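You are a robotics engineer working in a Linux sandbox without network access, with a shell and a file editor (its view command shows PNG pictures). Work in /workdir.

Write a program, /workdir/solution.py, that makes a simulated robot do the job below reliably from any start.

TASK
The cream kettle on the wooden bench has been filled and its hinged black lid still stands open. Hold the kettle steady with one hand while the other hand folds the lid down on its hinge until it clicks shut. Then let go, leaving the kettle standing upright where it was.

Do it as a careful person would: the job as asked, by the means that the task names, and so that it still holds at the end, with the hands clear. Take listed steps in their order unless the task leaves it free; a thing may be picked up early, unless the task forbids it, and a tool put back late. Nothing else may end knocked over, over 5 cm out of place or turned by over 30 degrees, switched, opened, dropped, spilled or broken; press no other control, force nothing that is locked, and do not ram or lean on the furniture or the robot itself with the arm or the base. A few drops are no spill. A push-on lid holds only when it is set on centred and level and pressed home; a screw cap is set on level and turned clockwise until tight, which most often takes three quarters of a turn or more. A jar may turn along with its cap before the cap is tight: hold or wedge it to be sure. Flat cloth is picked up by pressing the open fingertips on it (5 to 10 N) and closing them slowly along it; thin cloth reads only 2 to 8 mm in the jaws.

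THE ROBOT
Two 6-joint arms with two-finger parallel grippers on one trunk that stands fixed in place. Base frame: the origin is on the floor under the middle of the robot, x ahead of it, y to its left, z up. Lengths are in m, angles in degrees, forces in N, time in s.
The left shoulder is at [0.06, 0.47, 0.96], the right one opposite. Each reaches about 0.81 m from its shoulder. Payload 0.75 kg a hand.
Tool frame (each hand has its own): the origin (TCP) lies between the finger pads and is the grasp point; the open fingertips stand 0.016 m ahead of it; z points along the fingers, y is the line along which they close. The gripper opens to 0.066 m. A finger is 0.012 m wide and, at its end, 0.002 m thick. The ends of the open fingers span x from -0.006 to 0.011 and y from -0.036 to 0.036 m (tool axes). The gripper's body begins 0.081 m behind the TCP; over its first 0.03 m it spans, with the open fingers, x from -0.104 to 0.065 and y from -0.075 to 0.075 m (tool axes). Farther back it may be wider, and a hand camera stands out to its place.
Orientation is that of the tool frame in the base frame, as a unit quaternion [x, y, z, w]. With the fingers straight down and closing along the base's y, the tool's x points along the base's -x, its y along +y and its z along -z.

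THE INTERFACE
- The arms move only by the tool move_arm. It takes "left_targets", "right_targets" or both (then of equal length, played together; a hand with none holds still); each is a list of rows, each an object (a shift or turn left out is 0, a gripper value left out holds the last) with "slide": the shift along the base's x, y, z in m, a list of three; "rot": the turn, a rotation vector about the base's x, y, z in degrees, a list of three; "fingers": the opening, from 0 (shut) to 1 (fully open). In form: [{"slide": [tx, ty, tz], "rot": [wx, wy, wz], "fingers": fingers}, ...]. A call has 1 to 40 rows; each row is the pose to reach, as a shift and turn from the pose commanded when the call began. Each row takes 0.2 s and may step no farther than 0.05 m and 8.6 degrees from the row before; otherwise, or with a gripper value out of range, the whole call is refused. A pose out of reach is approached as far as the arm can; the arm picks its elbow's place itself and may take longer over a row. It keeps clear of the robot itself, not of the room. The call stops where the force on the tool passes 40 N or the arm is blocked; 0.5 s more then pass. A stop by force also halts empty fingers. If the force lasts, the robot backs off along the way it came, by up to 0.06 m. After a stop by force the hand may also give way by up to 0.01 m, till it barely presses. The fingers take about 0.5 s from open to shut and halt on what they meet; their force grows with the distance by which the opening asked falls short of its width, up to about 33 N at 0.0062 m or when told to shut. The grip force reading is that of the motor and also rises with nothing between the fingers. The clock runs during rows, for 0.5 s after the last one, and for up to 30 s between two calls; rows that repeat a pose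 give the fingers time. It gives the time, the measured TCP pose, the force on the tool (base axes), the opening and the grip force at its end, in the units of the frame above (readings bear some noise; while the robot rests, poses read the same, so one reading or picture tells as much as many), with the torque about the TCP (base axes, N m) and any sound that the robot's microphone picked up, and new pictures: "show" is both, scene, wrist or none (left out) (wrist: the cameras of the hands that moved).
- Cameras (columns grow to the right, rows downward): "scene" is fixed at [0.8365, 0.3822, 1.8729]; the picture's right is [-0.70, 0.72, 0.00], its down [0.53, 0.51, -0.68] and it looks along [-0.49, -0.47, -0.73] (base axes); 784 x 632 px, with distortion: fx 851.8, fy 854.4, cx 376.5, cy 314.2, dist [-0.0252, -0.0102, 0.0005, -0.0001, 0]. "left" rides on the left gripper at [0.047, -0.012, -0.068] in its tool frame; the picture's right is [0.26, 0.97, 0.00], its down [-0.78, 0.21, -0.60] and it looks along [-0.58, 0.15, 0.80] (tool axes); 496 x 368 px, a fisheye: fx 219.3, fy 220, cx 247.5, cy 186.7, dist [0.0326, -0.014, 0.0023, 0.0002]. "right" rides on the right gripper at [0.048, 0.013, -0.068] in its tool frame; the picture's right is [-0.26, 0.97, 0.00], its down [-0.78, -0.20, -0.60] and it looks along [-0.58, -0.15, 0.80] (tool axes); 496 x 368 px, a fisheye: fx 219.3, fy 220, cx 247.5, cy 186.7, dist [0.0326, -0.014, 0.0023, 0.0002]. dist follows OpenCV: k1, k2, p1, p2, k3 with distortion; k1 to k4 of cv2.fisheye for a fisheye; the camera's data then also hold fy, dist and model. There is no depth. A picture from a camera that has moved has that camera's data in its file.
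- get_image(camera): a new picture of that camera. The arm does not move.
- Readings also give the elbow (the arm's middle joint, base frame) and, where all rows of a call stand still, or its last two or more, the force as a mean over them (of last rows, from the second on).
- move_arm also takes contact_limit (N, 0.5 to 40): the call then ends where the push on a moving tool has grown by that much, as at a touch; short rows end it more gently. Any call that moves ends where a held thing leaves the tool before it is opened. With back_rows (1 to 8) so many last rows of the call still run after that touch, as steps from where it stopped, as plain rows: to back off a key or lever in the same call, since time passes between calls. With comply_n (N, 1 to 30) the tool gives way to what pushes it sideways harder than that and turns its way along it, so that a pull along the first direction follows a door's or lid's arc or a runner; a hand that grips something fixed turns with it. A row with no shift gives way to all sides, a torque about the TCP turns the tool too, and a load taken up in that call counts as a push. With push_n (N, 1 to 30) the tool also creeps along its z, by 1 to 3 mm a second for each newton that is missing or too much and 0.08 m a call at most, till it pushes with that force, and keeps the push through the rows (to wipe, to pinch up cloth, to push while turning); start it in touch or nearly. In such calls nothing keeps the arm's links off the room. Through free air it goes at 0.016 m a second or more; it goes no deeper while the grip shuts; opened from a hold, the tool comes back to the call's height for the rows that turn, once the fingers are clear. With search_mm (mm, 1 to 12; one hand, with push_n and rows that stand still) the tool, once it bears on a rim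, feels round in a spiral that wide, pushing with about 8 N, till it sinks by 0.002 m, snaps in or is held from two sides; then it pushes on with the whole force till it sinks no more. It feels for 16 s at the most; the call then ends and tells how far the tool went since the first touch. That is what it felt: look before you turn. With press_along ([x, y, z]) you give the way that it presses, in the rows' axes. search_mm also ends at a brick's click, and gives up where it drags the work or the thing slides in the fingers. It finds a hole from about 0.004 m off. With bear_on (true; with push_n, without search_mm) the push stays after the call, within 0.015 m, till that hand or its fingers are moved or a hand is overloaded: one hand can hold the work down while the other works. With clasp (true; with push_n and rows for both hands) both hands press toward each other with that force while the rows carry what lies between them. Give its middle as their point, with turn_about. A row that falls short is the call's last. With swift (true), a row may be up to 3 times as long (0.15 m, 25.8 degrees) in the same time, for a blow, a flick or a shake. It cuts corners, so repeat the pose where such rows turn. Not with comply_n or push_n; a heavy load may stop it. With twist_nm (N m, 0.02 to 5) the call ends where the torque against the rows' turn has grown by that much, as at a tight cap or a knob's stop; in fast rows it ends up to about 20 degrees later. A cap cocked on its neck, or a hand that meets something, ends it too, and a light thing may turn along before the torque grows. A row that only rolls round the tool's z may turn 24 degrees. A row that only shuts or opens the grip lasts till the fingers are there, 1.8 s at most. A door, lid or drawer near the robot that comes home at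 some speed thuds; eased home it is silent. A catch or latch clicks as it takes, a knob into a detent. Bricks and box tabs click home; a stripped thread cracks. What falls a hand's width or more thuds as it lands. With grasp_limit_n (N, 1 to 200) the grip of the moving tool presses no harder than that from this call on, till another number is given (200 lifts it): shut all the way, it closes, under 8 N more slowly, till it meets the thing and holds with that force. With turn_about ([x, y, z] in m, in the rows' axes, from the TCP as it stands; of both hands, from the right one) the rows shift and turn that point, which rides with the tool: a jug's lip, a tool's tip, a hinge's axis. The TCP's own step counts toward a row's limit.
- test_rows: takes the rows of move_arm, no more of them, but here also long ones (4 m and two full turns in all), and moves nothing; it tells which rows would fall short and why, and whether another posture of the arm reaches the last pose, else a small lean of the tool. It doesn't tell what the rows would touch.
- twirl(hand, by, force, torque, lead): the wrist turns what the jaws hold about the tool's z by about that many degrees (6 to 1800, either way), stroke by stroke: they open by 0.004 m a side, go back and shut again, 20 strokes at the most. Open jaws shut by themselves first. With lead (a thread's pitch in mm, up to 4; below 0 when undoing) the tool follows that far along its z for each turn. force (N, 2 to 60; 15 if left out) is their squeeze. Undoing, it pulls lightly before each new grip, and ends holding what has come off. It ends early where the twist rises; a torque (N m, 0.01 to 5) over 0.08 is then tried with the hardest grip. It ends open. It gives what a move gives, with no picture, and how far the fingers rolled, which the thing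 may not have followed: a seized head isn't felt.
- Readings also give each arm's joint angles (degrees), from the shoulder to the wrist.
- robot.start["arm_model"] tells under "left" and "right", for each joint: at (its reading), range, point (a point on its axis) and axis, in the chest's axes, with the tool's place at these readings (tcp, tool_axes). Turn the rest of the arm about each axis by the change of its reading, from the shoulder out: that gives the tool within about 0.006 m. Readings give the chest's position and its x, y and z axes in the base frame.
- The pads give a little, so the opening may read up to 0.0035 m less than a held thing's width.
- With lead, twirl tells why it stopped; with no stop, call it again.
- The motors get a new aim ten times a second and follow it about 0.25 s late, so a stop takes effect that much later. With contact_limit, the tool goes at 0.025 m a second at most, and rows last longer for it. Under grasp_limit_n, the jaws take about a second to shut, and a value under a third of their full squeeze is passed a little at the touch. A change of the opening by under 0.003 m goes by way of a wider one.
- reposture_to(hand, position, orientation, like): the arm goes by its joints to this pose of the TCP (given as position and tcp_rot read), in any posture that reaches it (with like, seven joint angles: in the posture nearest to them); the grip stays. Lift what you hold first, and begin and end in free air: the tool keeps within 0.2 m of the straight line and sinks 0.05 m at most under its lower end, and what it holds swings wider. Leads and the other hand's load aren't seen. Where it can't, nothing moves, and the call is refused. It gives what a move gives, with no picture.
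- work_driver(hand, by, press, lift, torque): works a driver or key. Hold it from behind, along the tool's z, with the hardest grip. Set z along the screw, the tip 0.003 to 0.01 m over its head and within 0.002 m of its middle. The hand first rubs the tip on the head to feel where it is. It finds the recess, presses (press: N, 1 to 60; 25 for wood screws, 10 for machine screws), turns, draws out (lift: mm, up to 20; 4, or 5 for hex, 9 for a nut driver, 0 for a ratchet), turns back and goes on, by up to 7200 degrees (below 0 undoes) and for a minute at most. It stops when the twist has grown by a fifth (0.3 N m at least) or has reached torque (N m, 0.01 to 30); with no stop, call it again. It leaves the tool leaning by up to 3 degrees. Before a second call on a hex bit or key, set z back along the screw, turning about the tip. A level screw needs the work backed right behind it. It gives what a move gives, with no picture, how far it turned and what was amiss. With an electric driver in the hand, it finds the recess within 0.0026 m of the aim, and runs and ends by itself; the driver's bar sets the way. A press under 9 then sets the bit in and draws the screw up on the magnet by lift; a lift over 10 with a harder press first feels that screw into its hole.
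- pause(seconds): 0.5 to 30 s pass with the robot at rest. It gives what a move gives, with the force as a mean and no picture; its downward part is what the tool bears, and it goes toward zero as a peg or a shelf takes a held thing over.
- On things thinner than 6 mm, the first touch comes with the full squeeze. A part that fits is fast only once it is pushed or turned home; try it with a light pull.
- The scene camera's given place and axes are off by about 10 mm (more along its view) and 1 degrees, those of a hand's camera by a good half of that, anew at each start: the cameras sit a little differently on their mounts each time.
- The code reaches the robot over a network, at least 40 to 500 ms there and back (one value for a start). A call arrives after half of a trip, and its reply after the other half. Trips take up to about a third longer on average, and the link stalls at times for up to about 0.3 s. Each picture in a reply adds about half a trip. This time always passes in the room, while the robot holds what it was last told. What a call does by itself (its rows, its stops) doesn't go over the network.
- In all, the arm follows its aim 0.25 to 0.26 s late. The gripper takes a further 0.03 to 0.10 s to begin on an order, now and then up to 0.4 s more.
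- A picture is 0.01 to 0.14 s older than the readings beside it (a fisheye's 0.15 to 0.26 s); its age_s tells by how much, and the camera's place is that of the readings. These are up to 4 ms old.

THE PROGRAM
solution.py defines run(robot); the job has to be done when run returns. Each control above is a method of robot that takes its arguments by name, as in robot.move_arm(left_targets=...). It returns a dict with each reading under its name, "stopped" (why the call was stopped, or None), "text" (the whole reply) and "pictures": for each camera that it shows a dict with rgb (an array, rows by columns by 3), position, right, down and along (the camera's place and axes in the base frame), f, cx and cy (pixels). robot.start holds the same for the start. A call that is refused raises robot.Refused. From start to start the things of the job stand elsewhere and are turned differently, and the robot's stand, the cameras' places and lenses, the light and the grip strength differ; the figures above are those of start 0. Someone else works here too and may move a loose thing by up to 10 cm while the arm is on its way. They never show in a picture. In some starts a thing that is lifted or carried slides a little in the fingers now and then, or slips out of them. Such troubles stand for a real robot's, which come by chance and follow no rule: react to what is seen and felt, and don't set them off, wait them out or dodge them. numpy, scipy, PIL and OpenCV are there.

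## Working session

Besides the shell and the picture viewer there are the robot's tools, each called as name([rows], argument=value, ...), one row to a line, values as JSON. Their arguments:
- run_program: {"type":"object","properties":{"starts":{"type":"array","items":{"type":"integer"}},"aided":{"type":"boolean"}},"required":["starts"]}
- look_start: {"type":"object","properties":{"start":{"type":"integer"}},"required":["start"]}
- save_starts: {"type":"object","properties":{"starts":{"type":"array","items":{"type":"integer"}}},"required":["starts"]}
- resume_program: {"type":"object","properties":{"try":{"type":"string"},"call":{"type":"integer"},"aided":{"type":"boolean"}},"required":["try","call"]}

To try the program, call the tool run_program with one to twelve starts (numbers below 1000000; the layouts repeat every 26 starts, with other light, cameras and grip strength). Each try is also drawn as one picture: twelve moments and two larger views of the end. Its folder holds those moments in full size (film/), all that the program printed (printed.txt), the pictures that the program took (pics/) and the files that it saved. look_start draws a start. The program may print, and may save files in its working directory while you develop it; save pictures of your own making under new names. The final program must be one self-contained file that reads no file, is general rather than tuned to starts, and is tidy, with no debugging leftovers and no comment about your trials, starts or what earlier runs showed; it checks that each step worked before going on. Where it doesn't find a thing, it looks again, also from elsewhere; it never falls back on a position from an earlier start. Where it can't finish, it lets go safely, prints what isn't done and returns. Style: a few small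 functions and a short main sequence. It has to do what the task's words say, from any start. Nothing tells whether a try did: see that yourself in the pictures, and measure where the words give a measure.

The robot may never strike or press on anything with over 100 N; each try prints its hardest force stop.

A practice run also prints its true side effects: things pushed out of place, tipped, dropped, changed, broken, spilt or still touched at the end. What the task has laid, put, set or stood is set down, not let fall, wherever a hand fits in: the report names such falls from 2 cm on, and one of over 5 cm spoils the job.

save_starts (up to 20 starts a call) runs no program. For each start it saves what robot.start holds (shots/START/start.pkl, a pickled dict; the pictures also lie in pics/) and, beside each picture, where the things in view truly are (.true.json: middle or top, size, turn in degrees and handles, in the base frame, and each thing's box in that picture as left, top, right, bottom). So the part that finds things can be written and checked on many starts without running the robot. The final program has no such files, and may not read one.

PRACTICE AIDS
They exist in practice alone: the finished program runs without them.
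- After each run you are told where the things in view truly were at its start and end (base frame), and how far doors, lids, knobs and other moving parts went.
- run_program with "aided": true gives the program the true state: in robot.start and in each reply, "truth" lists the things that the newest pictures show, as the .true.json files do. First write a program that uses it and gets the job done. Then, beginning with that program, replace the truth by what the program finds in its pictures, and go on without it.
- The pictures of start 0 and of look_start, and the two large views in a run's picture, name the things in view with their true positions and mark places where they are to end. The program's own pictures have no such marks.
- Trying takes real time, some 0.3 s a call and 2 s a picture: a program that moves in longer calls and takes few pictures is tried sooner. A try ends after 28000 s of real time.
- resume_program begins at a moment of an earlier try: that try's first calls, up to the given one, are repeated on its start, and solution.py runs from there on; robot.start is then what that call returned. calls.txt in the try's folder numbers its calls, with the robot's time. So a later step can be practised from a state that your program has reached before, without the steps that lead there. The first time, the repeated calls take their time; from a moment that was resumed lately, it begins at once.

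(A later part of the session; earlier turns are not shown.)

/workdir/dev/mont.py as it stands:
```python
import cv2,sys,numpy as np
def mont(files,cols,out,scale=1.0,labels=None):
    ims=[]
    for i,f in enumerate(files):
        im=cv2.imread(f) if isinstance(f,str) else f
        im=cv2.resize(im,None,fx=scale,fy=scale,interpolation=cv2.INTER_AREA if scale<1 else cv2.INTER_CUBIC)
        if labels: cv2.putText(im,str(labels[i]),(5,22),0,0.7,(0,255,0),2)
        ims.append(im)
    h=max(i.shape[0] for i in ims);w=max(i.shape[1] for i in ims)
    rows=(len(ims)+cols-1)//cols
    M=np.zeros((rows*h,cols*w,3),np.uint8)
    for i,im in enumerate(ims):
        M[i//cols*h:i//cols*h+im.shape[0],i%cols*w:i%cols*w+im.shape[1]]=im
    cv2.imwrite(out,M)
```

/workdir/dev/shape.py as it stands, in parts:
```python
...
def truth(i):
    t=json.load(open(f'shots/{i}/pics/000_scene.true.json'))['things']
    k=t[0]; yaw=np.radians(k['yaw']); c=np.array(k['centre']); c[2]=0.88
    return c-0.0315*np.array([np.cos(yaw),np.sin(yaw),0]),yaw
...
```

View /workdir/dev/m1.png

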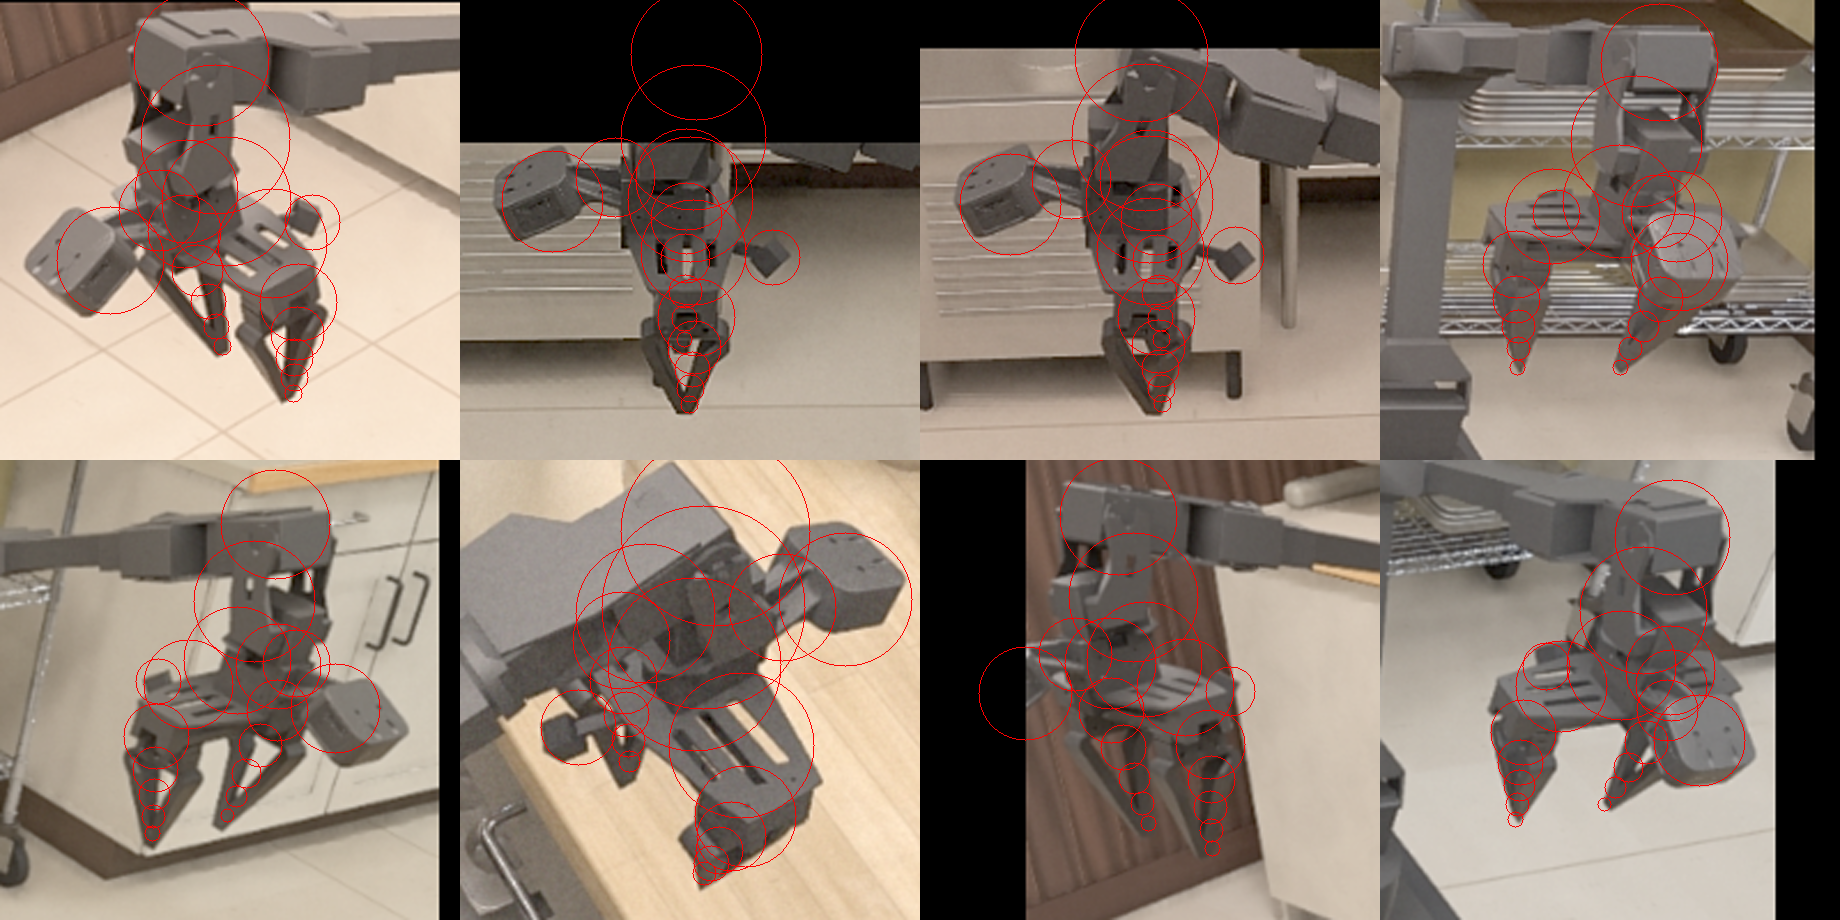

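```bash
cd /workdir; mkdir -p src; cat > src/a_geom.py <<'E'
"""Shut the kettle's lid: one hand holds the handle, the other folds the lid down till it clicks."""
from dataclasses import dataclass

import cv2
import numpy as np
from scipy.ndimage import map_coordinates
from scipy.spatial.transform import Rotation

X, Y, Z = np.eye(3)
OTHER = {"left": "right", "right": "left"}

# The robot, in metres.
BENCH = 0.88
SHOULDER = {"left": np.array([0.06, 0.47, 0.96]), "right": np.array([0.06, -0.47, 0.96])}
UPPER_ARM, FOREARM, HAND_LENGTH = 0.306, 0.300, 0.200
FULL_GAP = 0.066
FINGERTIP = np.array([0.0025, 0.0, 0.011])
# Balls (x, y, z, radius) that cover the gripper in the tool frame; a finger's y counts from its pad.
FINGER_BALLS = np.array([[0.0025, 0.001, 0.011, 0.007], [0.002, 0.003, -0.003, 0.011], [0.001, 0.005, -0.02, 0.017],
                         [0.0, 0.007, -0.045, 0.027], [0.0, 0.025, -0.06, 0.02]])
PALM_BALLS = np.array([[0.0, 0.06, -0.092, 0.022], [0.0, -0.06, -0.092, 0.022], [0.0, 0.03, -0.095, 0.033],
                       [0.0, -0.03, -0.095, 0.033], [0.0, 0.0, -0.115, 0.04], [0.0, 0.0, -0.155, 0.042],
                       [0.0, 0.0, -0.2, 0.042], [0.05, 0.0, -0.075, 0.026], [-0.082, 0.0, -0.11, 0.034],
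                       [-0.045, 0.0, -0.125, 0.025]])
FINGERS = 2 * len(FINGER_BALLS)

# The kettle in its own frame: origin under the body's axis, x toward the handle, z up.
BODY_HEIGHTS = [0.0, 0.013, 0.03, 0.07, 0.12, 0.165, 0.19]
BODY_RADII = [0.0785, 0.0785, 0.078, 0.0735, 0.068, 0.0624, 0.0585]
FOOT_TOP, RIM_HEIGHT, RIM_RADIUS, SPOUT_LENGTH = 0.0133, 0.1915, 0.0573, 0.019
HANDLE_XZ = [(0.066, 0.1775), (0.088, 0.1791), (0.1, 0.1786), (0.109, 0.1753), (0.116, 0.1693), (0.12, 0.16),
             (0.1214, 0.15), (0.1263, 0.075), (0.1259, 0.064), (0.1235, 0.056), (0.119, 0.05), (0.112, 0.0453),
             (0.102, 0.0416), (0.084, 0.0368)]
HANDLE_RADIUS = 0.011
GRIP_POINT = np.array([0.1235, 0.0, 0.118])
SWITCH = np.array([0.0567, -0.0988, 0.02])
HINGE = np.array([0.0615, 0.0, 0.199])
LID_OPEN = np.radians(82.0)
LID_MIDDLE, LID_RADIUS, LID_FRONT, LID_EDGE = 0.0617, 0.0534, 0.097, 0.0048
KNOB_ALONG, KNOB_ABOVE, KNOB_RADIUS = 0.0744, 0.02, 0.0118


def unit(v):
    return v / (np.linalg.norm(v, axis=-1, keepdims=True) + 1e-12)


def turn(vector):
    """Rotation matrices of rotation vectors."""
    vector = np.asarray(vector, float)
    return Rotation.from_rotvec(vector.reshape(-1, 3)).as_matrix().reshape(vector.shape + (3,))


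def about(axis, angle):
    return turn(np.multiply.outer(angle, axis))


def pose(rotation, position):
    """4x4 poses; rotations and positions are broadcast against each other."""
    rotation, position = np.asarray(rotation), np.asarray(position)
    out = np.zeros(np.broadcast_shapes(rotation.shape[:-2], position.shape[:-1]) + (4, 4))
    out[..., :3, :3], out[..., :3, 3], out[..., 3, 3] = rotation, position, 1.0
    return out


def carry(frame, points):
    return points @ np.swapaxes(frame[..., :3, :3], -1, -2) + frame[..., None, :3, 3]


def shifted(poses, shift):
    return pose(poses[..., :3, :3], poses[..., :3, 3] + shift)


def standing(x, y, yaw):
    """The pose of a kettle that stands on the bench."""
    return pose(about(Z, yaw), [x, y, BENCH])


def yaw_of(frame):
    return np.arctan2(frame[1, 0], frame[0, 0])


def resample(line, count):
    length = np.r_[0, np.cumsum(np.linalg.norm(np.diff(line, axis=0), axis=1))]
    return np.stack([np.interp(np.linspace(0, length[-1], count), length, c) for c in line.T], axis=1)


HANDLE = resample(np.insert(HANDLE_XZ, 1, 0.0, axis=1), 32)


def lid_axes(angle):
    """The way from the hinge along the lid, and the normal of the lid's top."""
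    return np.array([-np.cos(angle), 0, np.sin(angle)]), np.array([np.sin(angle), 0, np.cos(angle)])


def to_body(points):
    z = points[..., 2]
    wall = np.hypot(points[..., 0], points[..., 1]) - np.interp(z, BODY_HEIGHTS, BODY_RADII)
    return np.maximum(wall, np.maximum(z - RIM_HEIGHT, -z))


def to_handle(points):
    squares = (points ** 2).sum(-1)[..., None] - 2 * points @ HANDLE.T + (HANDLE ** 2).sum(-1)
    return np.sqrt(np.maximum(squares.min(-1), 0)) - HANDLE_RADIUS


def to_lid(points, angle):
    along, normal = lid_axes(angle)
    u, y, n = (points - HINGE) @ along, points[..., 1], (points - HINGE) @ normal
    beside = np.maximum(np.hypot(u - LID_MIDDLE, y) - LID_RADIUS, u - LID_FRONT)
    plate = np.hypot(np.maximum(beside, 0), n) - LID_EDGE
    knob = np.hypot(np.maximum(np.hypot(u - KNOB_ALONG, y) - KNOB_RADIUS + 0.005, 0), n - KNOB_ABOVE) - 0.005
    return np.minimum(plate, knob)


def to_kettle(points, lid, with_handle=True):
    """Distance from points in the kettle's frame to the kettle; lid is the lid's angle, None to leave it out."""
    parts = [to_body(points), np.linalg.norm(points - SWITCH, axis=-1) - 0.03,
             np.linalg.norm(points - [-0.06, 0, 0.178], axis=-1) - 0.02]
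    if with_handle:
        parts.append(to_handle(points))
    if lid is not None:
        parts.append(to_lid(points, lid))
    return np.min(parts, axis=0)


def arm_joints(hand, poses):
    """Waist, upper arm and forearm from upright, the three wrist angles; and the distance shoulder to wrist."""
    wrist = poses[..., :3, 3] - HAND_LENGTH * poses[..., :3, 2] - SHOULDER[hand]
    span = np.linalg.norm(wrist, axis=-1)
    waist = np.arctan2(wrist[..., 1], wrist[..., 0])
    bend = np.arccos(np.clip((span ** 2 - UPPER_ARM ** 2 - FOREARM ** 2) / (2 * UPPER_ARM * FOREARM), -1, 1))
    upper = np.arccos(wrist[..., 2] / span) - np.arctan2(FOREARM * np.sin(bend), UPPER_ARM + FOREARM * np.cos(bend))
    m = np.swapaxes(about(Z, waist) @ about(Y, upper + bend), -1, -2) @ poses[..., :3, :3]
    return np.stack([waist, upper, upper + bend, np.arctan2(m[..., 1, 2], m[..., 0, 2]),
                     np.arccos(np.clip(m[..., 2, 2], -1, 1)), np.arctan2(m[..., 2, 1], -m[..., 2, 0])], axis=-1), span


def arm_places(hand, joints):
    """The elbow, the wrist and the tool's pose at these joint angles."""
    waist, upper, fore, roll, pitch, twist = np.moveaxis(joints, -1, 0)
    forearm = about(Z, waist) @ about(Y, fore)
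    elbow = SHOULDER[hand] + UPPER_ARM * (about(Z, waist) @ about(Y, upper))[..., 2]
    wrist = elbow + FOREARM * forearm[..., 2]
    tool = forearm @ about(Z, roll) @ about(Y, pitch) @ about(Z, twist)
    return elbow, wrist, pose(tool, wrist + HAND_LENGTH * tool[..., 2])


def arm_balls(hand, poses, gap):
    """Centres and radii of balls that cover fingers, palm and forearm, in this order."""
    finger = FINGER_BALLS + [0, gap / 2, 0, 0]
    balls = np.vstack([finger, finger * [1, -1, 1, 1], PALM_BALLS])
    elbow, wrist, _ = arm_places(hand, arm_joints(hand, poses)[0])
    forearm = wrist[..., None, :] + np.linspace(0.17, 1, 6)[:, None] * (elbow - wrist)[..., None, :]
    return np.concatenate([carry(poses, balls[:, :3]), forearm], axis=-2), np.r_[balls[:, 3], np.full(6, 0.042)]
E
cat > src/c_plan.py <<'E'


# ---------------------------------------------------------------- planning

@dataclass
class Plan:
    """Which hand holds, and the tools' poses in the kettle's frame."""
    holder: str
    gap: float
    reach: np.ndarray       # the holding hand: looking, close before the handle, gripping
    entry: np.ndarray       # the folding hand: looking, on the way behind the lid
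    sweep: np.ndarray       # the folding hand: from behind the open lid to the top of the shut one
    cost: float


def lack(have, wanted, least):
    """A cost that is 0 from the wanted value on and 1 at the least acceptable one."""
    return np.maximum((wanted - np.asarray(have)) / (wanted - least), 0) ** 4


def pointing(heading, pitch):
    """The tool pointing along a heading and pitched down, with its camera below and its jaws side by side."""
    return about(Z, heading) @ about(Y, np.pi / 2 + pitch)


def posture_cost(hand, poses):
    joints, span = arm_joints(hand, poses)
    roll, pitch, twist = np.degrees(np.moveaxis(np.abs(joints[..., 3:]), -1, 0))
    return (lack(-span, -0.54, -0.597) + lack(pitch, 35, 10) + lack(-pitch, -105, -123)
            + lack(-roll, -120, -168) + lack(-twist, -120, -168))


def room(hand, poses, gap, kettle, lid, with_handle=True):
    """Each ball's distance from the kettle."""
    centres, radii = arm_balls(hand, poses, gap)
    return to_kettle(carry(np.linalg.inv(kettle), centres), lid, with_handle) - radii


def between(first, second):
    """The least distance between two sets of balls."""
    (a, ra), (b, rb) = first, second
    squares = (a ** 2).sum(-1)[..., None] - 2 * a @ b.T + (b ** 2).sum(-1)
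    return (np.sqrt(np.maximum(squares, 0)) - ra[:, None] - rb).min((-1, -2))


def grips(hand, kettle):
    """Ways to take the handle's upright bar: (cost, gap, poses), the best first."""
    options = []
    for aside in np.radians(np.arange(-100, 101, 10)):
        gap = FULL_GAP if abs(aside) < 0.9 else 0.056
        for pitch in np.radians([5, 15, 25, 35, 45]):
            tool = pointing(np.pi + aside, pitch)
            grip = pose(tool, GRIP_POINT + 0.004 * tool[:, 2])
            reach = shifted(grip, np.outer([-0.15, -0.06, 0], tool[:, 2]))
            poses = kettle @ reach
            centres, radii = arm_balls(hand, poses[-1], gap)
            clear = room(hand, poses[-1], gap, kettle, LID_OPEN, with_handle=False)
            cost = (posture_cost(hand, poses).max() + lack(clear.min(), 0.03, 0.005) + 0.03 * aside ** 2
                    + lack(room(hand, poses[-1], gap, kettle, None)[FINGERS:].min(), 0.03, 0.008)
                    + lack((centres[:, 2] - radii).min() - BENCH, 0.1, 0.02) + 0.2 * (pitch - 0.4) ** 2)
            options.append((cost, gap, reach))
    return sorted(options, key=lambda option: option[0])[:30]


def lid_sweep(tool, beside):
    """The shut fingers from behind the open lid, along its arc, to its top when shut."""
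    arc = np.array([HINGE + 0.075 * along + beside * Y + 0.012 * normal
                    for along, normal in map(lid_axes, np.linspace(LID_OPEN, 0, 9))])
    poses = pose(tool, arc - tool @ FINGERTIP)
    starts = shifted(poses[0], np.outer(np.arange(0.02, 0.075, 0.005), lid_axes(LID_OPEN)[1]))
    free = (to_lid(carry(starts, FINGER_BALLS[:, :3]), LID_OPEN) - FINGER_BALLS[:, 3]).min(-1)
    return np.concatenate([starts[[np.argmax(np.minimum(free, 0.018))]], poses])


def lid_entries(hand, kettle, start):
    """The pose to look from and the best way round the lid from it to the start of the sweep: (cost, poses)."""
    tool = start[:3, :3]
    look = pose(tool, np.array([0.03, 0, 0.33]) - 0.18 * unit(tool[:, 2] * [1, 1, 0]))
    ways = np.array([[0, 0, 0.06], [0, 0.09, 0.02], [0, -0.09, 0.02], [0, 0.06, 0.05], [0, -0.06, 0.05],
                     -0.07 * tool[:, 2]])
    vias = start[:3, 3] + ways
    share = np.linspace(0, 0.85, 6)[:, None, None]
    lines = np.concatenate([look[:3, 3] + share * (vias - look[:3, 3]), vias - share * ways])
    poses = kettle @ pose(tool, lines)
    cost = posture_cost(hand, poses).max(0) + lack(room(hand, poses, 0, kettle, LID_OPEN).min((0, 2)), 0.025, 0.006)
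    return cost.min(), np.array([look, pose(tool, vias[cost.argmin()])])


def folds(hand, kettle):
    """Ways to fold the lid down: (cost, entry poses, sweep poses), the best first."""
    offset = (kettle[:3, 3] - SHOULDER[hand]) @ kettle[:3, :3]
    options = []
    for heading in np.arctan2(offset[1], offset[0]) + np.radians(np.arange(-70, 71, 10)):
        for pitch in np.radians([22, 28, 34, 40, 47, 55, 65]):
            tool = pointing(heading, pitch)
            sweep = lid_sweep(tool, -0.026 * np.sign(tool[1, 2]))
            poses = kettle @ sweep
            cost = posture_cost(hand, poses).max()
            if cost < 3:
                along, normal = lid_axes(LID_OPEN)
                entry_cost, entry = lid_entries(hand, kettle, sweep[0])
                cost = (max(cost, entry_cost) + lack(room(hand, poses[-1], 0, kettle, 0.0)[FINGERS:].min(), 0.03, 0.002)
                        + lack(-tool[:, 2] @ normal, -0.2, -0.95) + 0.5 * (pitch - 0.9) ** 2)
                options.append((cost, entry, sweep))
    return sorted(options, key=lambda option: option[0])[:40]


def make_plan(kettle):
    """The cheapest pair of a grip for one hand and a fold for the other that keep clear of each other."""
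    best = None
    for holder, folder in OTHER.items():
        holds = grips(holder, kettle)
        for fold_cost, entry, sweep in folds(folder, kettle):
            way = np.concatenate([entry, [entry.mean(0), (entry[1] + sweep[0]) / 2], sweep])
            folding = arm_balls(folder, kettle @ way, 0)
            for grip_cost, gap, reach in holds:
                if best and fold_cost + grip_cost >= best.cost:
                    break
                apart = between(folding, arm_balls(holder, kettle @ reach[-1], HANDLE_RADIUS * 2)).min()
                cost = fold_cost + grip_cost + lack(apart, 0.06, 0.012)
                if not best or cost < best.cost:
                    best = Plan(holder, gap, reach, entry, sweep, cost)
    return best
E
cat > dev/tplan.py <<'E'
import sys,time; sys.path.insert(0,'dev')
from shape import truth
exec(open('src/a_geom.py').read()+open('src/c_plan.py').read())
def desc(K):
    t=time.time();p=make_plan(K)
    if p is None: return 'NONE'
    f=OTHER[p.holder]
    z=p.reach[-1][:3,2];zf=(K@p.sweep[0])[:3,2]
    jh,sh=arm_joints(p.holder,K@p.reach);jf,sf=arm_joints(f,K@np.concatenate([p.entry,p.sweep]))
    way = np.concatenate([p.entry, p.sweep])
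    ap=between(arm_balls(f,K@way,0),arm_balls(p.holder,K@p.reach[-1],.022)).min()
    return (f"{p.holder:5s} c={p.cost:.2f} aside={np.degrees(np.arctan2(-z[1],-z[0])):4.0f} pit={np.degrees(np.arcsin(-z[2])):.0f} span={sh.max():.3f} q5={np.degrees(jh[:,4]).min():.0f} q4={np.degrees(abs(jh[:,3])).max():.0f} clr={room(p.holder,K@p.reach[-1],p.gap,K,LID_OPEN,False).min():.3f} | "
      f"head={np.degrees(np.arctan2(zf[1],zf[0])):4.0f} pit={np.degrees(np.arcsin(-zf[2])):.0f} hook={p.sweep[0][:3,2]@lid_axes(LID_OPEN)[1]:5.2f} span={sf.max():.3f} q5={np.degrees(jf[:,4]).min():.0f} endclr={room(f,K@p.sweep[-1],0,K,0.)[FINGERS:].min():.3f} via={np.round(p.entry[1][:3,3]-p.sweep[0][:3,3],2)} apart={ap:.3f} t={time.time()-t:.1f}")
if __name__=='__main__':
  for i in range(26):
    o,yaw=truth(i);print(f'{i:2d} {np.degrees(yaw):5.0f}',desc(standing(o[0],o[1],yaw)))
E
python3 dev/tplan.py
```

```text
 0  -176 left  c=0.03 aside= -10 pit=25 span=0.505 q5=62 q4=72 clr=0.034 | head=  56 pit=40 hook=-0.55 span=0.551 q5=46 endclr=0.027 via=[0.   0.09 0.02] apart=0.056 t=0.7
 1   -89 right c=2.43 aside=  -0 pit=15 span=0.523 q5=66 q4=82 clr=0.039 | head= -53 pit=22 hook= 0.69 span=0.608 q5=16 endclr=0.033 via=[ 0.   -0.09  0.02] apart=0.056 t=0.6
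 2    78 left  c=0.90 aside= -10 pit=25 span=0.505 q5=77 q4=68 clr=0.034 | head=  25 pit=22 hook= 0.50 span=0.589 q5=45 endclr=0.037 via=[-0.04  0.05  0.03] apart=0.047 t=0.9
 3    20 left  c=1.83 aside=  70 pit=25 span=0.556 q5=62 q4=68 clr=0.015 | head=  62 pit=22 hook= 0.63 span=0.602 q5=18 endclr=0.035 via=[ 0.   -0.09  0.02] apart=0.056 t=0.4
 4   146 left  c=0.13 aside=  10 pit=25 span=0.335 q5=30 q4=102 clr=0.034 | head=  61 pit=28 hook= 0.01 span=0.564 q5=30 endclr=0.038 via=[0.   0.09 0.02] apart=0.060 t=0.4
 5  -110 right c=0.14 aside=  -0 pit=25 span=0.375 q5=32 q4=96 clr=0.040 | head= -29 pit=22 hook= 0.09 span=0.554 q5=29 endclr=0.035 via=[ 0.   -0.09  0.02] apart=0.055 t=0.4
 6   140 left  c=0.01 aside=  10 pit=25 span=0.445 q5=32 q4=86 clr=0.034 | head=  52 pit=47 hook=-0.08 span=0.531 q5=49 endclr=0.036 via=[0.   0.09 0.02] apart=0.056 t=0.5
 7  -114 right c=0.03 aside=  10 pit=25 span=0.507 q5=34 q4=76 clr=0.034 | head= -36 pit=40 hook= 0.07 span=0.550 q5=36 endclr=0.040 via=[ 0.   -0.09  0.02] apart=0.058 t=0.4
 8   -90 right c=0.13 aside=  10 pit=25 span=0.534 q5=65 q4=69 clr=0.034 | head= -22 pit=28 hook= 0.27 span=0.564 q5=33 endclr=0.038 via=[ 0.   -0.09  0.02] apart=0.050 t=0.5
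 9    59 left  c=1.97 aside=  10 pit=15 span=0.520 q5=78 q4=79 clr=0.033 | head=  24 pit=28 hook= 0.65 span=0.593 q5=48 endclr=0.038 via=[-0.05  0.04  0.03] apart=0.056 t=0.6
10  -168 left  c=0.14 aside= -60 pit=25 span=0.537 q5=29 q4=73 clr=0.016 | head=  32 pit=55 hook=-0.65 span=0.491 q5=57 endclr=0.035 via=[0.   0.09 0.02] apart=0.062 t=0.5
11   125 left  c=0.13 aside= -20 pit=25 span=0.359 q5=39 q4=92 clr=0.028 | head=  61 pit=28 hook= 0.31 span=0.554 q5=24 endclr=0.038 via=[0.   0.09 0.02] apart=0.060 t=0.5
12   -98 right c=1.76 aside=  20 pit=25 span=0.477 q5=74 q4=70 clr=0.028 | head= -52 pit=22 hook= 0.59 span=0.603 q5=9 endclr=0.036 via=[ 0.   -0.09  0.02] apart=0.042 t=0.5
13    69 left  c=1.86 aside=  10 pit=25 span=0.539 q5=71 q4=68 clr=0.034 | head=  17 pit=22 hook= 0.51 span=0.604 q5=45 endclr=0.037 via=[-0.04  0.05  0.03] apart=0.041 t=0.5
14   160 right c=0.14 aside=  60 pit=25 span=0.539 q5=31 q4=72 clr=0.016 | head= -41 pit=55 hook=-0.64 span=0.552 q5=63 endclr=0.035 via=[ 0.   -0.09  0.02] apart=0.062 t=0.6
15   -85 right c=0.36 aside=  20 pit=25 span=0.485 q5=77 q4=68 clr=0.028 | head= -37 pit=22 hook= 0.56 span=0.574 q5=32 endclr=0.036 via=[ 0.   -0.09  0.02] apart=0.042 t=0.4
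16    85 left  c=0.18 aside= -10 pit=25 span=0.499 q5=70 q4=70 clr=0.034 | head=  29 pit=28 hook= 0.43 span=0.569 q5=34 endclr=0.038 via=[0.   0.09 0.02] apart=0.051 t=0.4
17  -124 right c=0.16 aside=  20 pit=25 span=0.323 q5=40 q4=94 clr=0.028 | head= -44 pit=28 hook= 0.09 span=0.569 q5=23 endclr=0.038 via=[ 0.   -0.09  0.02] apart=0.060 t=0.6
18   153 left  c=0.06 aside=  10 pit=25 span=0.429 q5=40 q4=85 clr=0.034 | head=  45 pit=34 hook=-0.34 span=0.554 q5=34 endclr=0.036 via=[0.   0.09 0.02] apart=0.052 t=0.5
19   166 left  c=0.01 aside=  -0 pit=25 span=0.517 q5=61 q4=71 clr=0.040 | head=  75 pit=55 hook=-0.13 span=0.535 q5=69 endclr=0.037 via=[0.   0.09 0.02] apart=0.059 t=0.6
20   175 left  c=0.03 aside=  -0 pit=25 span=0.490 q5=62 q4=73 clr=0.040 | head=  56 pit=40 hook=-0.45 span=0.548 q5=45 endclr=0.031 via=[0.   0.09 0.02] apart=0.055 t=0.6
21    58 left  c=1.38 aside=  30 pit=15 span=0.532 q5=58 q4=84 clr=0.021 | head=   5 pit=22 hook= 0.50 span=0.596 q5=59 endclr=0.037 via=[-0.04  0.05  0.03] apart=0.055 t=0.3
22   -75 right c=2.78 aside= -20 pit=15 span=0.536 q5=58 q4=84 clr=0.027 | head= -42 pit=22 hook= 0.71 span=0.603 q5=8 endclr=0.032 via=[ 0.   -0.09  0.02] apart=0.049 t=0.4
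23   161 left  c=0.02 aside=  -0 pit=25 span=0.423 q5=46 q4=83 clr=0.040 | head=  48 pit=47 hook=-0.37 span=0.559 q5=52 endclr=0.030 via=[0.   0.09 0.02] apart=0.057 t=0.5
24     6 right c=1.21 aside= -80 pit=15 span=0.579 q5=83 q4=76 clr=0.011 | head= -69 pit=22 hook= 0.19 span=0.586 q5=18 endclr=0.037 via=[0.   0.09 0.02] apart=0.086 t=0.4
25   138 left  c=0.06 aside=  20 pit=25 span=0.364 q5=36 q4=94 clr=0.028 | head=  50 pit=34 hook=-0.05 span=0.554 q5=30 endclr=0.040 via=[0.   0.09 0.02] apart=0.052 t=0.5
```

```bash
cd /workdir; python3 - <<'E'
s=open('src/c_plan.py').read()
a=s.index('def lid_sweep');b=s.index('def make_plan')
new='''def on_lid(tools, beside, angle):
    """Poses that put the shut fingertips on the lid's top, beside its knob."""
    along, normal = lid_axes(angle)
    return pose(tools, HINGE + 0.075 * along + beside * Y + 0.012 * normal - tools @ FINGERTIP)


def lid_sweep(first, last, beside):
    """From behind the open lid along its arc to its top when shut, while the tool turns from first to last."""
    swing = Rotation.from_matrix(last @ first.T).as_rotvec()
    arc = np.array([on_lid(turn(swing * share) @ first, beside, LID_OPEN * (1 - share))
                    for share in np.linspace(0, 1, 9)])
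    starts = shifted(arc[0], np.outer(np.arange(0.015, 0.075, 0.005), lid_axes(LID_OPEN)[1]))
    free = (to_lid(carry(starts, FINGER_BALLS[:, :3]), LID_OPEN) - FINGER_BALLS[:, 3]).min(-1)
    return np.concatenate([starts[[np.argmax(np.minimum(free, 0.016))]], arc])


def lid_entry(hand, kettle, start):
    """The best way round the lid to the start of the sweep: (cost, [pose to look from, pose on the way])."""
    tool = start[:3, :3]
    level = unit(tool[:, 2] * [1, 1, 0])
    look = pose(pointing(np.arctan2(level[1], level[0]), max(-np.arcsin(tool[2, 2]), 0.55)),
                np.array([0.03, 0, 0.3]) - 0.2 * level)
    ways = np.array([[0, 0, 0.06], [0, 0.09, 0.01], [0, -0.09, 0.01], [0, 0.06, 0.05], [0, -0.06, 0.05],
                     -0.08 * tool[:, 2]])
    vias = start[:3, 3] + ways
    share = np.linspace(0, 1, 6)[:, None, None]
    lines = np.concatenate([look[:3, 3] + share * (vias - look[:3, 3]), vias - share * ways])
    poses = kettle @ pose(tool, lines)
    clear = room(hand, poses, 0, kettle, LID_OPEN).min(-1)
    cost = posture_cost(hand, poses).max(0) + lack(clear.min(0), 0.02, 0.004) + lack(clear[:7].min(0), 0.04, 0.004)
    return max(cost.min(), posture_cost(hand, kettle @ look)), np.array([look, pose(tool, vias[cost.argmin()])])


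def folds(hand, kettle):
    """Ways to fold the lid down: (cost, entry poses, sweep poses), the best first."""
    offset = (kettle[:3, 3] - SHOULDER[hand]) @ kettle[:3, :3]
    headings, pitches = np.meshgrid(np.arctan2(offset[1], offset[0]) + np.radians(np.arange(-70, 71, 10)),
                                    np.radians([0, 10, 20, 30, 40, 50, 60]))
    tools, pitches = pointing(headings.ravel(), pitches.ravel()), pitches.ravel()
    options = []
    for beside in (-0.026, 0.026):
        shut = kettle @ on_lid(tools, beside, 0.0)
        clear = room(hand, shut, 0, kettle, 0.0)
        end_cost = (posture_cost(hand, shut) + lack(clear[:, FINGERS:].min(-1), 0.03, 0.002)
                    + lack(clear[:, :FINGERS].min(-1), 0, -0.018) + 0.6 * (pitches - 0.9) ** 2)
        start_cost = (posture_cost(hand, kettle @ on_lid(tools, beside, LID_OPEN))
                      + lack(-tools[:, :, 2] @ lid_axes(LID_OPEN)[1], 0.1, -0.85)
                      + 0.5 * np.maximum(tools[:, 1, 2] * np.sign(beside), 0))
        for index in np.argsort(start_cost)[:30]:
            swings = Rotation.from_matrix(tools @ tools[index].T).magnitude()
            ends = end_cost + 0.3 * swings ** 2
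            sweep = lid_sweep(tools[index], tools[ends.argmin()], beside)
            entry_cost, entry = lid_entry(hand, kettle, sweep[0])
            cost = max(start_cost[index], entry_cost, posture_cost(hand, kettle @ sweep).max()) + ends.min()
            options.append((cost, entry, sweep))
    return sorted(options, key=lambda option: option[0])[:40]


'''
open('src/c_plan.py','w').write(s[:a]+new+s[b:])
s=open('dev/tplan.py').read()
s=s.replace('''hook={''','''->{np.degrees(np.arctan2(ze[1],ze[0])):4.0f},{np.degrees(np.arcsin(-ze[2])):.0f} hook={''').replace("zf=(K@p.sweep[0])[:3,2]","zf=(K@p.sweep[0])[:3,2];ze=(K@p.sweep[-1])[:3,2]")
open('dev/tplan.py','w').write(s)
E
python3 dev/tplan.py
```

```text
 0  -176 left  c=0.03 aside=  -0 pit=25 span=0.543 q5=74 q4=68 clr=0.040 | head=  56 pit=40 ->  56,40 hook=-0.55 span=0.551 q5=46 endclr=0.027 via=[0.04 0.05 0.05] apart=0.054 t=0.5
 1   -89 right c=0.88 aside=  -0 pit=15 span=0.523 q5=66 q4=82 clr=0.039 | head= -33 pit=-0 -> -33,40 hook= 0.55 span=0.574 q5=20 endclr=0.041 via=[ 0.   -0.09  0.01] apart=0.056 t=0.5
 2    78 left  c=1.09 aside=  -0 pit=25 span=0.455 q5=67 q4=73 clr=0.040 | head=  15 pit=10 ->  15,40 hook= 0.42 span=0.580 q5=62 endclr=0.041 via=[-0.04  0.07  0.01] apart=0.051 t=0.5
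 3    20 left  c=1.36 aside=  70 pit=25 span=0.556 q5=62 q4=68 clr=0.015 | head=  82 pit=-0 ->  82,30 hook= 0.46 span=0.597 q5=47 endclr=0.042 via=[ 0.   -0.09  0.01] apart=0.056 t=0.4
 4   146 left  c=0.11 aside=  10 pit=25 span=0.335 q5=30 q4=102 clr=0.034 | head=  41 pit=20 ->  41,30 hook=-0.29 span=0.551 q5=31 endclr=0.037 via=[0.   0.09 0.01] apart=0.053 t=0.5
 5  -110 right c=0.07 aside=  -0 pit=25 span=0.375 q5=32 q4=96 clr=0.040 | head= -29 pit=20 -> -29,40 hook= 0.10 span=0.549 q5=42 endclr=0.040 via=[ 0.   -0.09  0.01] apart=0.055 t=0.5
 6   140 left  c=0.01 aside=  10 pit=25 span=0.445 q5=32 q4=86 clr=0.034 | head=  42 pit=50 ->  42,50 hook=-0.20 span=0.544 q5=52 endclr=0.032 via=[0.   0.09 0.01] apart=0.060 t=0.5
 7  -114 right c=0.02 aside=  10 pit=25 span=0.507 q5=34 q4=76 clr=0.034 | head= -36 pit=40 -> -36,50 hook= 0.07 span=0.548 q5=50 endclr=0.036 via=[ 0.   -0.09  0.01] apart=0.061 t=0.7
 8   -90 right c=0.08 aside=  -0 pit=25 span=0.507 q5=54 q4=73 clr=0.040 | head= -12 pit=20 -> -12,40 hook= 0.15 span=0.556 q5=53 endclr=0.040 via=[ 0.   -0.09  0.01] apart=0.055 t=0.5
 9    59 left  c=2.56 aside=  10 pit=15 span=0.520 q5=78 q4=79 clr=0.033 | head=  24 pit=30 ->  24,40 hook= 0.63 span=0.598 q5=54 endclr=0.039 via=[-0.06  0.04  0.04] apart=0.056 t=0.5
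10  -168 left  c=0.15 aside= -60 pit=25 span=0.537 q5=29 q4=73 clr=0.016 | head=  52 pit=40 ->  52,50 hook=-0.67 span=0.463 q5=47 endclr=0.029 via=[0.   0.   0.06] apart=0.066 t=0.5
11   125 left  c=0.08 aside= -20 pit=25 span=0.359 q5=39 q4=92 clr=0.028 | head=  31 pit=20 ->  31,40 hook=-0.12 span=0.554 q5=43 endclr=0.038 via=[0.   0.09 0.01] apart=0.067 t=0.5
12   -98 right c=0.61 aside=  20 pit=25 span=0.477 q5=74 q4=70 clr=0.028 | head= -32 pit=-0 -> -32,30 hook= 0.41 span=0.586 q5=33 endclr=0.042 via=[ 0.   -0.09  0.01] apart=0.042 t=0.5
13    69 left  c=1.72 aside=  10 pit=25 span=0.539 q5=71 q4=68 clr=0.034 | head=   7 pit=-0 ->   7,30 hook= 0.46 span=0.584 q5=59 endclr=0.042 via=[-0.04  0.07  0.  ] apart=0.044 t=0.5
14   160 right c=0.14 aside=  60 pit=25 span=0.539 q5=31 q4=72 clr=0.016 | head= -51 pit=50 -> -51,50 hook=-0.65 span=0.536 q5=56 endclr=0.029 via=[ 0.04 -0.03  0.06] apart=0.060 t=0.5
15   -85 right c=0.29 aside=  20 pit=25 span=0.485 q5=77 q4=68 clr=0.028 | head= -27 pit=10 -> -27,40 hook= 0.49 span=0.565 q5=50 endclr=0.041 via=[-0.04 -0.07  0.01] apart=0.042 t=0.5
16    85 left  c=0.36 aside=  -0 pit=25 span=0.462 q5=59 q4=75 clr=0.040 | head=  -1 pit=-0 ->  -1,30 hook= 0.07 span=0.572 q5=70 endclr=0.041 via=[0.   0.09 0.01] apart=0.063 t=0.5
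17  -124 right c=0.08 aside=  20 pit=25 span=0.323 q5=40 q4=94 clr=0.028 | head= -44 pit=20 -> -44,40 hook= 0.12 span=0.546 q5=30 endclr=0.040 via=[ 0.   -0.09  0.01] apart=0.060 t=0.5
18   153 left  c=0.06 aside=  10 pit=25 span=0.429 q5=40 q4=85 clr=0.034 | head=  45 pit=30 ->  45,40 hook=-0.34 span=0.558 q5=35 endclr=0.034 via=[0.   0.06 0.05] apart=0.054 t=0.5
19   166 left  c=0.01 aside=  -0 pit=25 span=0.517 q5=61 q4=71 clr=0.040 | head=  45 pit=50 ->  45,50 hook=-0.44 span=0.509 q5=50 endclr=0.029 via=[0.03 0.04 0.06] apart=0.059 t=0.5
20   175 left  c=0.03 aside=  -0 pit=25 span=0.490 q5=62 q4=73 clr=0.040 | head=  56 pit=40 ->  56,40 hook=-0.45 span=0.548 q5=45 endclr=0.031 via=[0.03 0.05 0.05] apart=0.058 t=0.5
21    58 left  c=1.44 aside=  30 pit=15 span=0.532 q5=58 q4=84 clr=0.021 | head=  -5 pit=-0 ->  -5,30 hook= 0.45 span=0.582 q5=71 endclr=0.042 via=[-0.04  0.07  0.  ] apart=0.058 t=0.5
22   -75 right c=1.75 aside= -20 pit=15 span=0.536 q5=58 q4=84 clr=0.027 | head= -22 pit=10 -> -22,40 hook= 0.56 span=0.600 q5=36 endclr=0.041 via=[ 0.   -0.09  0.01] apart=0.049 t=0.6
23   161 left  c=0.02 aside=  -0 pit=25 span=0.423 q5=46 q4=83 clr=0.040 | head=  48 pit=40 ->  48,50 hook=-0.39 span=0.553 q5=48 endclr=0.029 via=[0.   0.09 0.01] apart=0.059 t=0.5
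24     6 right c=0.94 aside= -80 pit=15 span=0.579 q5=83 q4=76 clr=0.011 | head= -79 pit=10 -> -79,30 hook= 0.06 span=0.574 q5=37 endclr=0.041 via=[0.   0.09 0.01] apart=0.086 t=0.5
25   138 left  c=0.05 aside=  20 pit=25 span=0.364 q5=36 q4=94 clr=0.028 | head=  50 pit=30 ->  50,40 hook=-0.05 span=0.539 q5=36 endclr=0.039 via=[0.   0.09 0.01] apart=0.056 t=0.4
```

```bash
cd /workdir; cat > src/d_arms.py <<'E'


# ---------------------------------------------------------------- moving

def rotation_between(start, end):
    return Rotation.from_matrix(end[..., :3, :3] @ np.swapaxes(start[..., :3, :3], -1, -2)).as_rotvec()


def in_steps(poses, step):
    """The line through the poses, cut into steps of at most `step` metres and 7 degrees."""
    out = []
    for start, end in zip(poses[:-1], poses[1:]):
        shift, swing = end[:3, 3] - start[:3, 3], rotation_between(start, end)
        count = int(max(np.linalg.norm(shift) / step, np.linalg.norm(swing) / np.radians(7))) + 1
        out += [pose(turn(swing * share) @ start[:3, :3], start[:3, 3] + shift * share)
                for share in np.arange(1, count + 1) / count]
    return out


def by_joints(hand, start, end):
    """Poses along the straight line in joint space, slow at both ends."""
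    first, last = arm_joints(hand, start)[0], arm_joints(hand, end)[0]
    count = int(max(np.abs(last - first).max() / 0.08, np.linalg.norm(end[:3, 3] - start[:3, 3]) / 0.025)) + 2
    share = (1 - np.cos(np.linspace(0, np.pi, count + 1)[1:, None])) / 2
    return arm_places(hand, first + share * (last - first))[2]


class Arms:
    """The robot with its latest readings and the sounds that it has heard."""

    def __init__(self, robot):
        self.robot, self.reading = robot, robot.start

    def pose(self, hand):
        rotation = Rotation.from_quat(self.reading[hand + "_tcp_rot"]).as_matrix()
        return pose(rotation, self.reading[hand + "_position"])

    def move(self, paths, step=0.04, gaps=None, **options):
        """Take each hand through its poses. Gives the reason for a stop, else None."""
        origins = {hand: self.pose(hand) for hand in paths}
        steps = {hand: in_steps([origins[hand], *path], step) for hand, path in paths.items()}
        total = max(map(len, steps.values()))
        for first in range(0, total, 40):
            targets = {}
            for hand, poses in steps.items():
                part = [poses[min(i, len(poses) - 1)] for i in range(first, min(first + 40, total))]
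                fingers = {"fingers": gaps[hand] / FULL_GAP} if gaps and hand in gaps else {}
                targets[hand + "_targets"] = [
                    {"slide": (p[:3, 3] - origins[hand][:3, 3]).tolist(),
                     "rot": np.degrees(rotation_between(origins[hand], p)).tolist(), **fingers} for p in part]
                origins[hand] = part[-1]
            self.reading = self.robot.move_arm(**targets, **options)
            if self.reading["stopped"]:
                return self.reading["stopped"]
        return None
E
cat > dev/exp1.py <<'E'


def true_kettle(r):
    k=[t for t in r['truth'] if t['name']=='kettle'] if isinstance(r['truth'],list) else None
    k=k[0];yaw=np.radians(k['yaw'])
    return standing(k['centre'][0]-.0315*np.cos(yaw),k['centre'][1]-.0315*np.sin(yaw),yaw)
def log(arms,tag,want={}):
    r=arms.reading
    print('##',tag,'t',r['clock'],'stopped',r['stopped'],{k:v for k,v in r.items() if k not in('text','pictures','truth') and not k.startswith(('left','right','chest','clock','stopped'))})
    for h,w in want.items():
        p=arms.pose(h);print('   ',h,'err',np.round((p[:3,3]-w[:3,3])*1000,1),np.round(np.degrees(rotation_between(w,p)),1),'F',r[h+'_wrist_force'],'gap',r[h+'_finger_gap'],r[h+'_grasp_force'],'q',r[h+'_joint angles'])
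    if 'truth' in r: print('   ',[(t['name'],t['centre'],t.get('yaw'),t.get('tilt'),t.get('now')) for t in r['truth'] if 'kettle' in t['name']])
def run(robot):
    arms=Arms(robot);K=true_kettle(robot.start);p=make_plan(K);h=p.holder;f=OTHER[h]
    home={s:arms.pose(s) for s in OTHER}
    w={h:K@p.reach[0],f:K@p.entry[0]}
    arms.move({s:by_joints(s,arms.pose(s),w[s]) for s in w},gaps={h:p.gap,f:0},show='both');log(arms,'look',w)
    print(arms.reading['text'])
    K=true_kettle(arms.reading)
    w={h:K@p.reach[1]};arms.move({h:[w[h]]},.02,show='both');log(arms,'near',w)
    w={h:K@p.reach[2]};arms.move({h:[w[h]]},.012,show='both');log(arms,'at',w)
    arms.move({h:[arms.pose(h)]},gaps={h:0},show='both');log(arms,'grip',w)
    w={f:K@p.sweep[0]};arms.move({f:[K@p.entry[1],w[f]]},.02,show='both');log(arms,'behind',w)
    w={f:K@p.sweep[5]};arms.move({f:K@p.sweep[1:6]},.008,show='both');log(arms,'half',w)
    w={f:K@p.sweep[-2]};arms.move({f:K@p.sweep[6:-1]},.008,show='both');log(arms,'nearly',w)
    for i in range(9):
        arms.move({f:[shifted(arms.pose(f),[0,0,-.005])]},.003,show='scene');log(arms,'down%d'%i,{f:K@p.sweep[-1]})
        if 'click' in arms.reading['text'].lower(): print(arms.reading['text']);break
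    w={f:shifted(K@p.sweep[-1],-.05*(K@p.sweep[-1])[:3,2]+[0,0,.04])};arms.move({f:[w[f]]},.02,show='both');log(arms,'up',w)
    w={f:K@p.entry[0]};arms.move({f:[w[f]]},.02,show='both');log(arms,'look',w)
    arms.move({h:[arms.pose(h)]},gaps={h:p.gap});log(arms,'open',{h:K@p.reach[2]})
    w={h:K@p.reach[0]};arms.move({h:[w[h]]},.02,show='both');log(arms,'back',w)
E
cat src/a_geom.py src/c_plan.py src/d_arms.py dev/exp1.py > solution.py
```

```text
(no output)
```

run_program(starts=[0], aided=true)

```text
start 0: the program ran to its end; ended at 39 s after 20 calls; force stops 0; side effects: none; picture: runs/003_start0/film.png
truly, at the start (base frame, m): kettle middle [0.466, -0.013, 0.978], turned -176.0 degrees; kettle lid middle [0.444, -0.015, 1.136], turned to 81.8 degrees (shut 0.0, open 82.0)
truly, at the end (base frame, m): kettle middle [0.465, -0.021, 0.978], turned -170.0 degrees; kettle lid middle [0.493, -0.017, 1.079], turned to -0.0 degrees (shut 0.0, open 82.0); kettle switch middle [0.425, 0.07, 0.902], turned to 0.0 degrees (shut 0.0, open 14.0)
truly, parts that move: kettle lid turns from 0 (shut) to 82 (open) degrees: 81.8 at the start, -0 to 81.8 on the way, -0 at the end; kettle switch turns from 0 (shut) to 14 (open) degrees: 0 at the start, 0 to 0 on the way, 0 at the end; bakers bench drawer slides from 0 (shut) to 352 (open) mm: 0 at the start, 0 to 0 on the way, 0 at the end
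1]
    [('kettle', [0.465, -0.021, 0.978], -170.0, 0, None), ('kettle lid', [0.493, -0.017, 1.079], None, None, -0.0), ('kettle switch', [0.425, 0.07, 0.902], None, None, 0.0)]
## down6 t 28.3 stopped None {}
    right err [-0.2 -0.3  3.7] [ 2.7 -2.3 -0.5] F [13.3, 10.1, 20.7] gap 0.0 26.2 q [39.6, 21.3, 0.0, 67.7, 19.9, 40.3, -25.7]
    [('kettle', [0.465, -0.021, 0.978], -170.0, 0, None), ('kettle lid', [0.493, -0.017, 1.079], None, None, -0.0), ('kettle switch', [0.425, 0.07, 0.902], None, None, 0.0)]
## down7 t 29.4 stopped None {}
    right err [-0.  -0.4  3.6] [ 2.9 -2.7 -0.6] F [9.5, 7.1, 20.5] gap 0.0 25.9 q [39.6, 21.1, 0.0, 68.3, 20.2, 39.6, -26.0]
    [('kettle', [0.465, -0.021, 0.978], -170.0, 0, None), ('kettle lid', [0.493, -0.017, 1.079], None, None, -0.0), ('kettle switch', [0.425, 0.07, 0.902], None, None, 0.0)]
## down8 t 30.6 stopped None {}
    right err [ 0.7 -0.1  3.4] [ 3.5 -3.1 -0.7] F [14.4, 10.0, 24.6] gap 0.0 25.5 q [39.6, 20.9, 0.0, 69.0, 20.7, 38.4, -26.6]
    [('kettle', [0.465, -0.021, 0.978], -170.0, 0, None), ('kettle lid', [0.493, -0.017, 1.079], None, None, -0.0), ('kettle switch', [0.425, 0.07, 0.902], None, None, 0.0)]
## up t 32.4 stopped None {}
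    right err [  0.7   5.4 -56. ] [-4.6  4.4  0.6] F [-1.6, 0.3, -9.5] gap 0.0 25.8 q [38.7, 19.8, 0.0, 62.8, 16.0, 56.3, -21.7]
    [('kettle', [0.465, -0.021, 0.978], -170.0, 0, None), ('kettle lid', [0.493, -0.017, 1.079], None, None, -0.0), ('kettle switch', [0.425, 0.07, 0.902], None, None, 0.0)]
## look t 35.2 stopped None {}
    right err [ 1.1  0.3 20.5] [ 1.2 -1.   0. ] F [9.9, 8.2, 7.8] gap 0.0 26.0 q [37.3, -16.6, 0.0, 95.1, 18.4, 53.0, -23.6]
    [('kettle', [0.465, -0.021, 0.978], -170.0, 0, None), ('kettle lid', [0.493, -0.017, 1.079], None, None, -0.0), ('kettle switch', [0.425, 0.07, 0.902], None, None, 0.0)]
## open t 37.0 stopped None {}
    left err [ 1.4 -1.1 -5.2] [ 0.2  0.1 -0.1] F [-0.5, -1.6, 2.9] gap 0.066 0.1 q [74.6, 38.5, 0.0, 67.4, -68.0, 73.3, 99.7]
    [('kettle', [0.465, -0.021, 0.978], -170.0, 0, None), ('kettle lid', [0.493, -0.017, 1.079], None, None, -0.0), ('kettle switch', [0.425, 0.07, 0.902], None, None, 0.0)]
## back t 39.3 stopped None {}
    left err [  1.8  -1.9 -19.1] [ 2.8 -0.4 -0.3] F [1.2, 3.5, -8.4] gap 0.066 0.1 q [89.7, 34.8, 0.0, 64.7, -65.1, 90.2, 97.4]
    [('kettle', [0.465, -0.021, 0.978], -170.0, 0, None), ('kettle lid', [0.493, -0.017, 1.079], None, None, -0.0), ('kettle switch', [0.425, 0.07, 0.902], None, None, 0.0)]
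```

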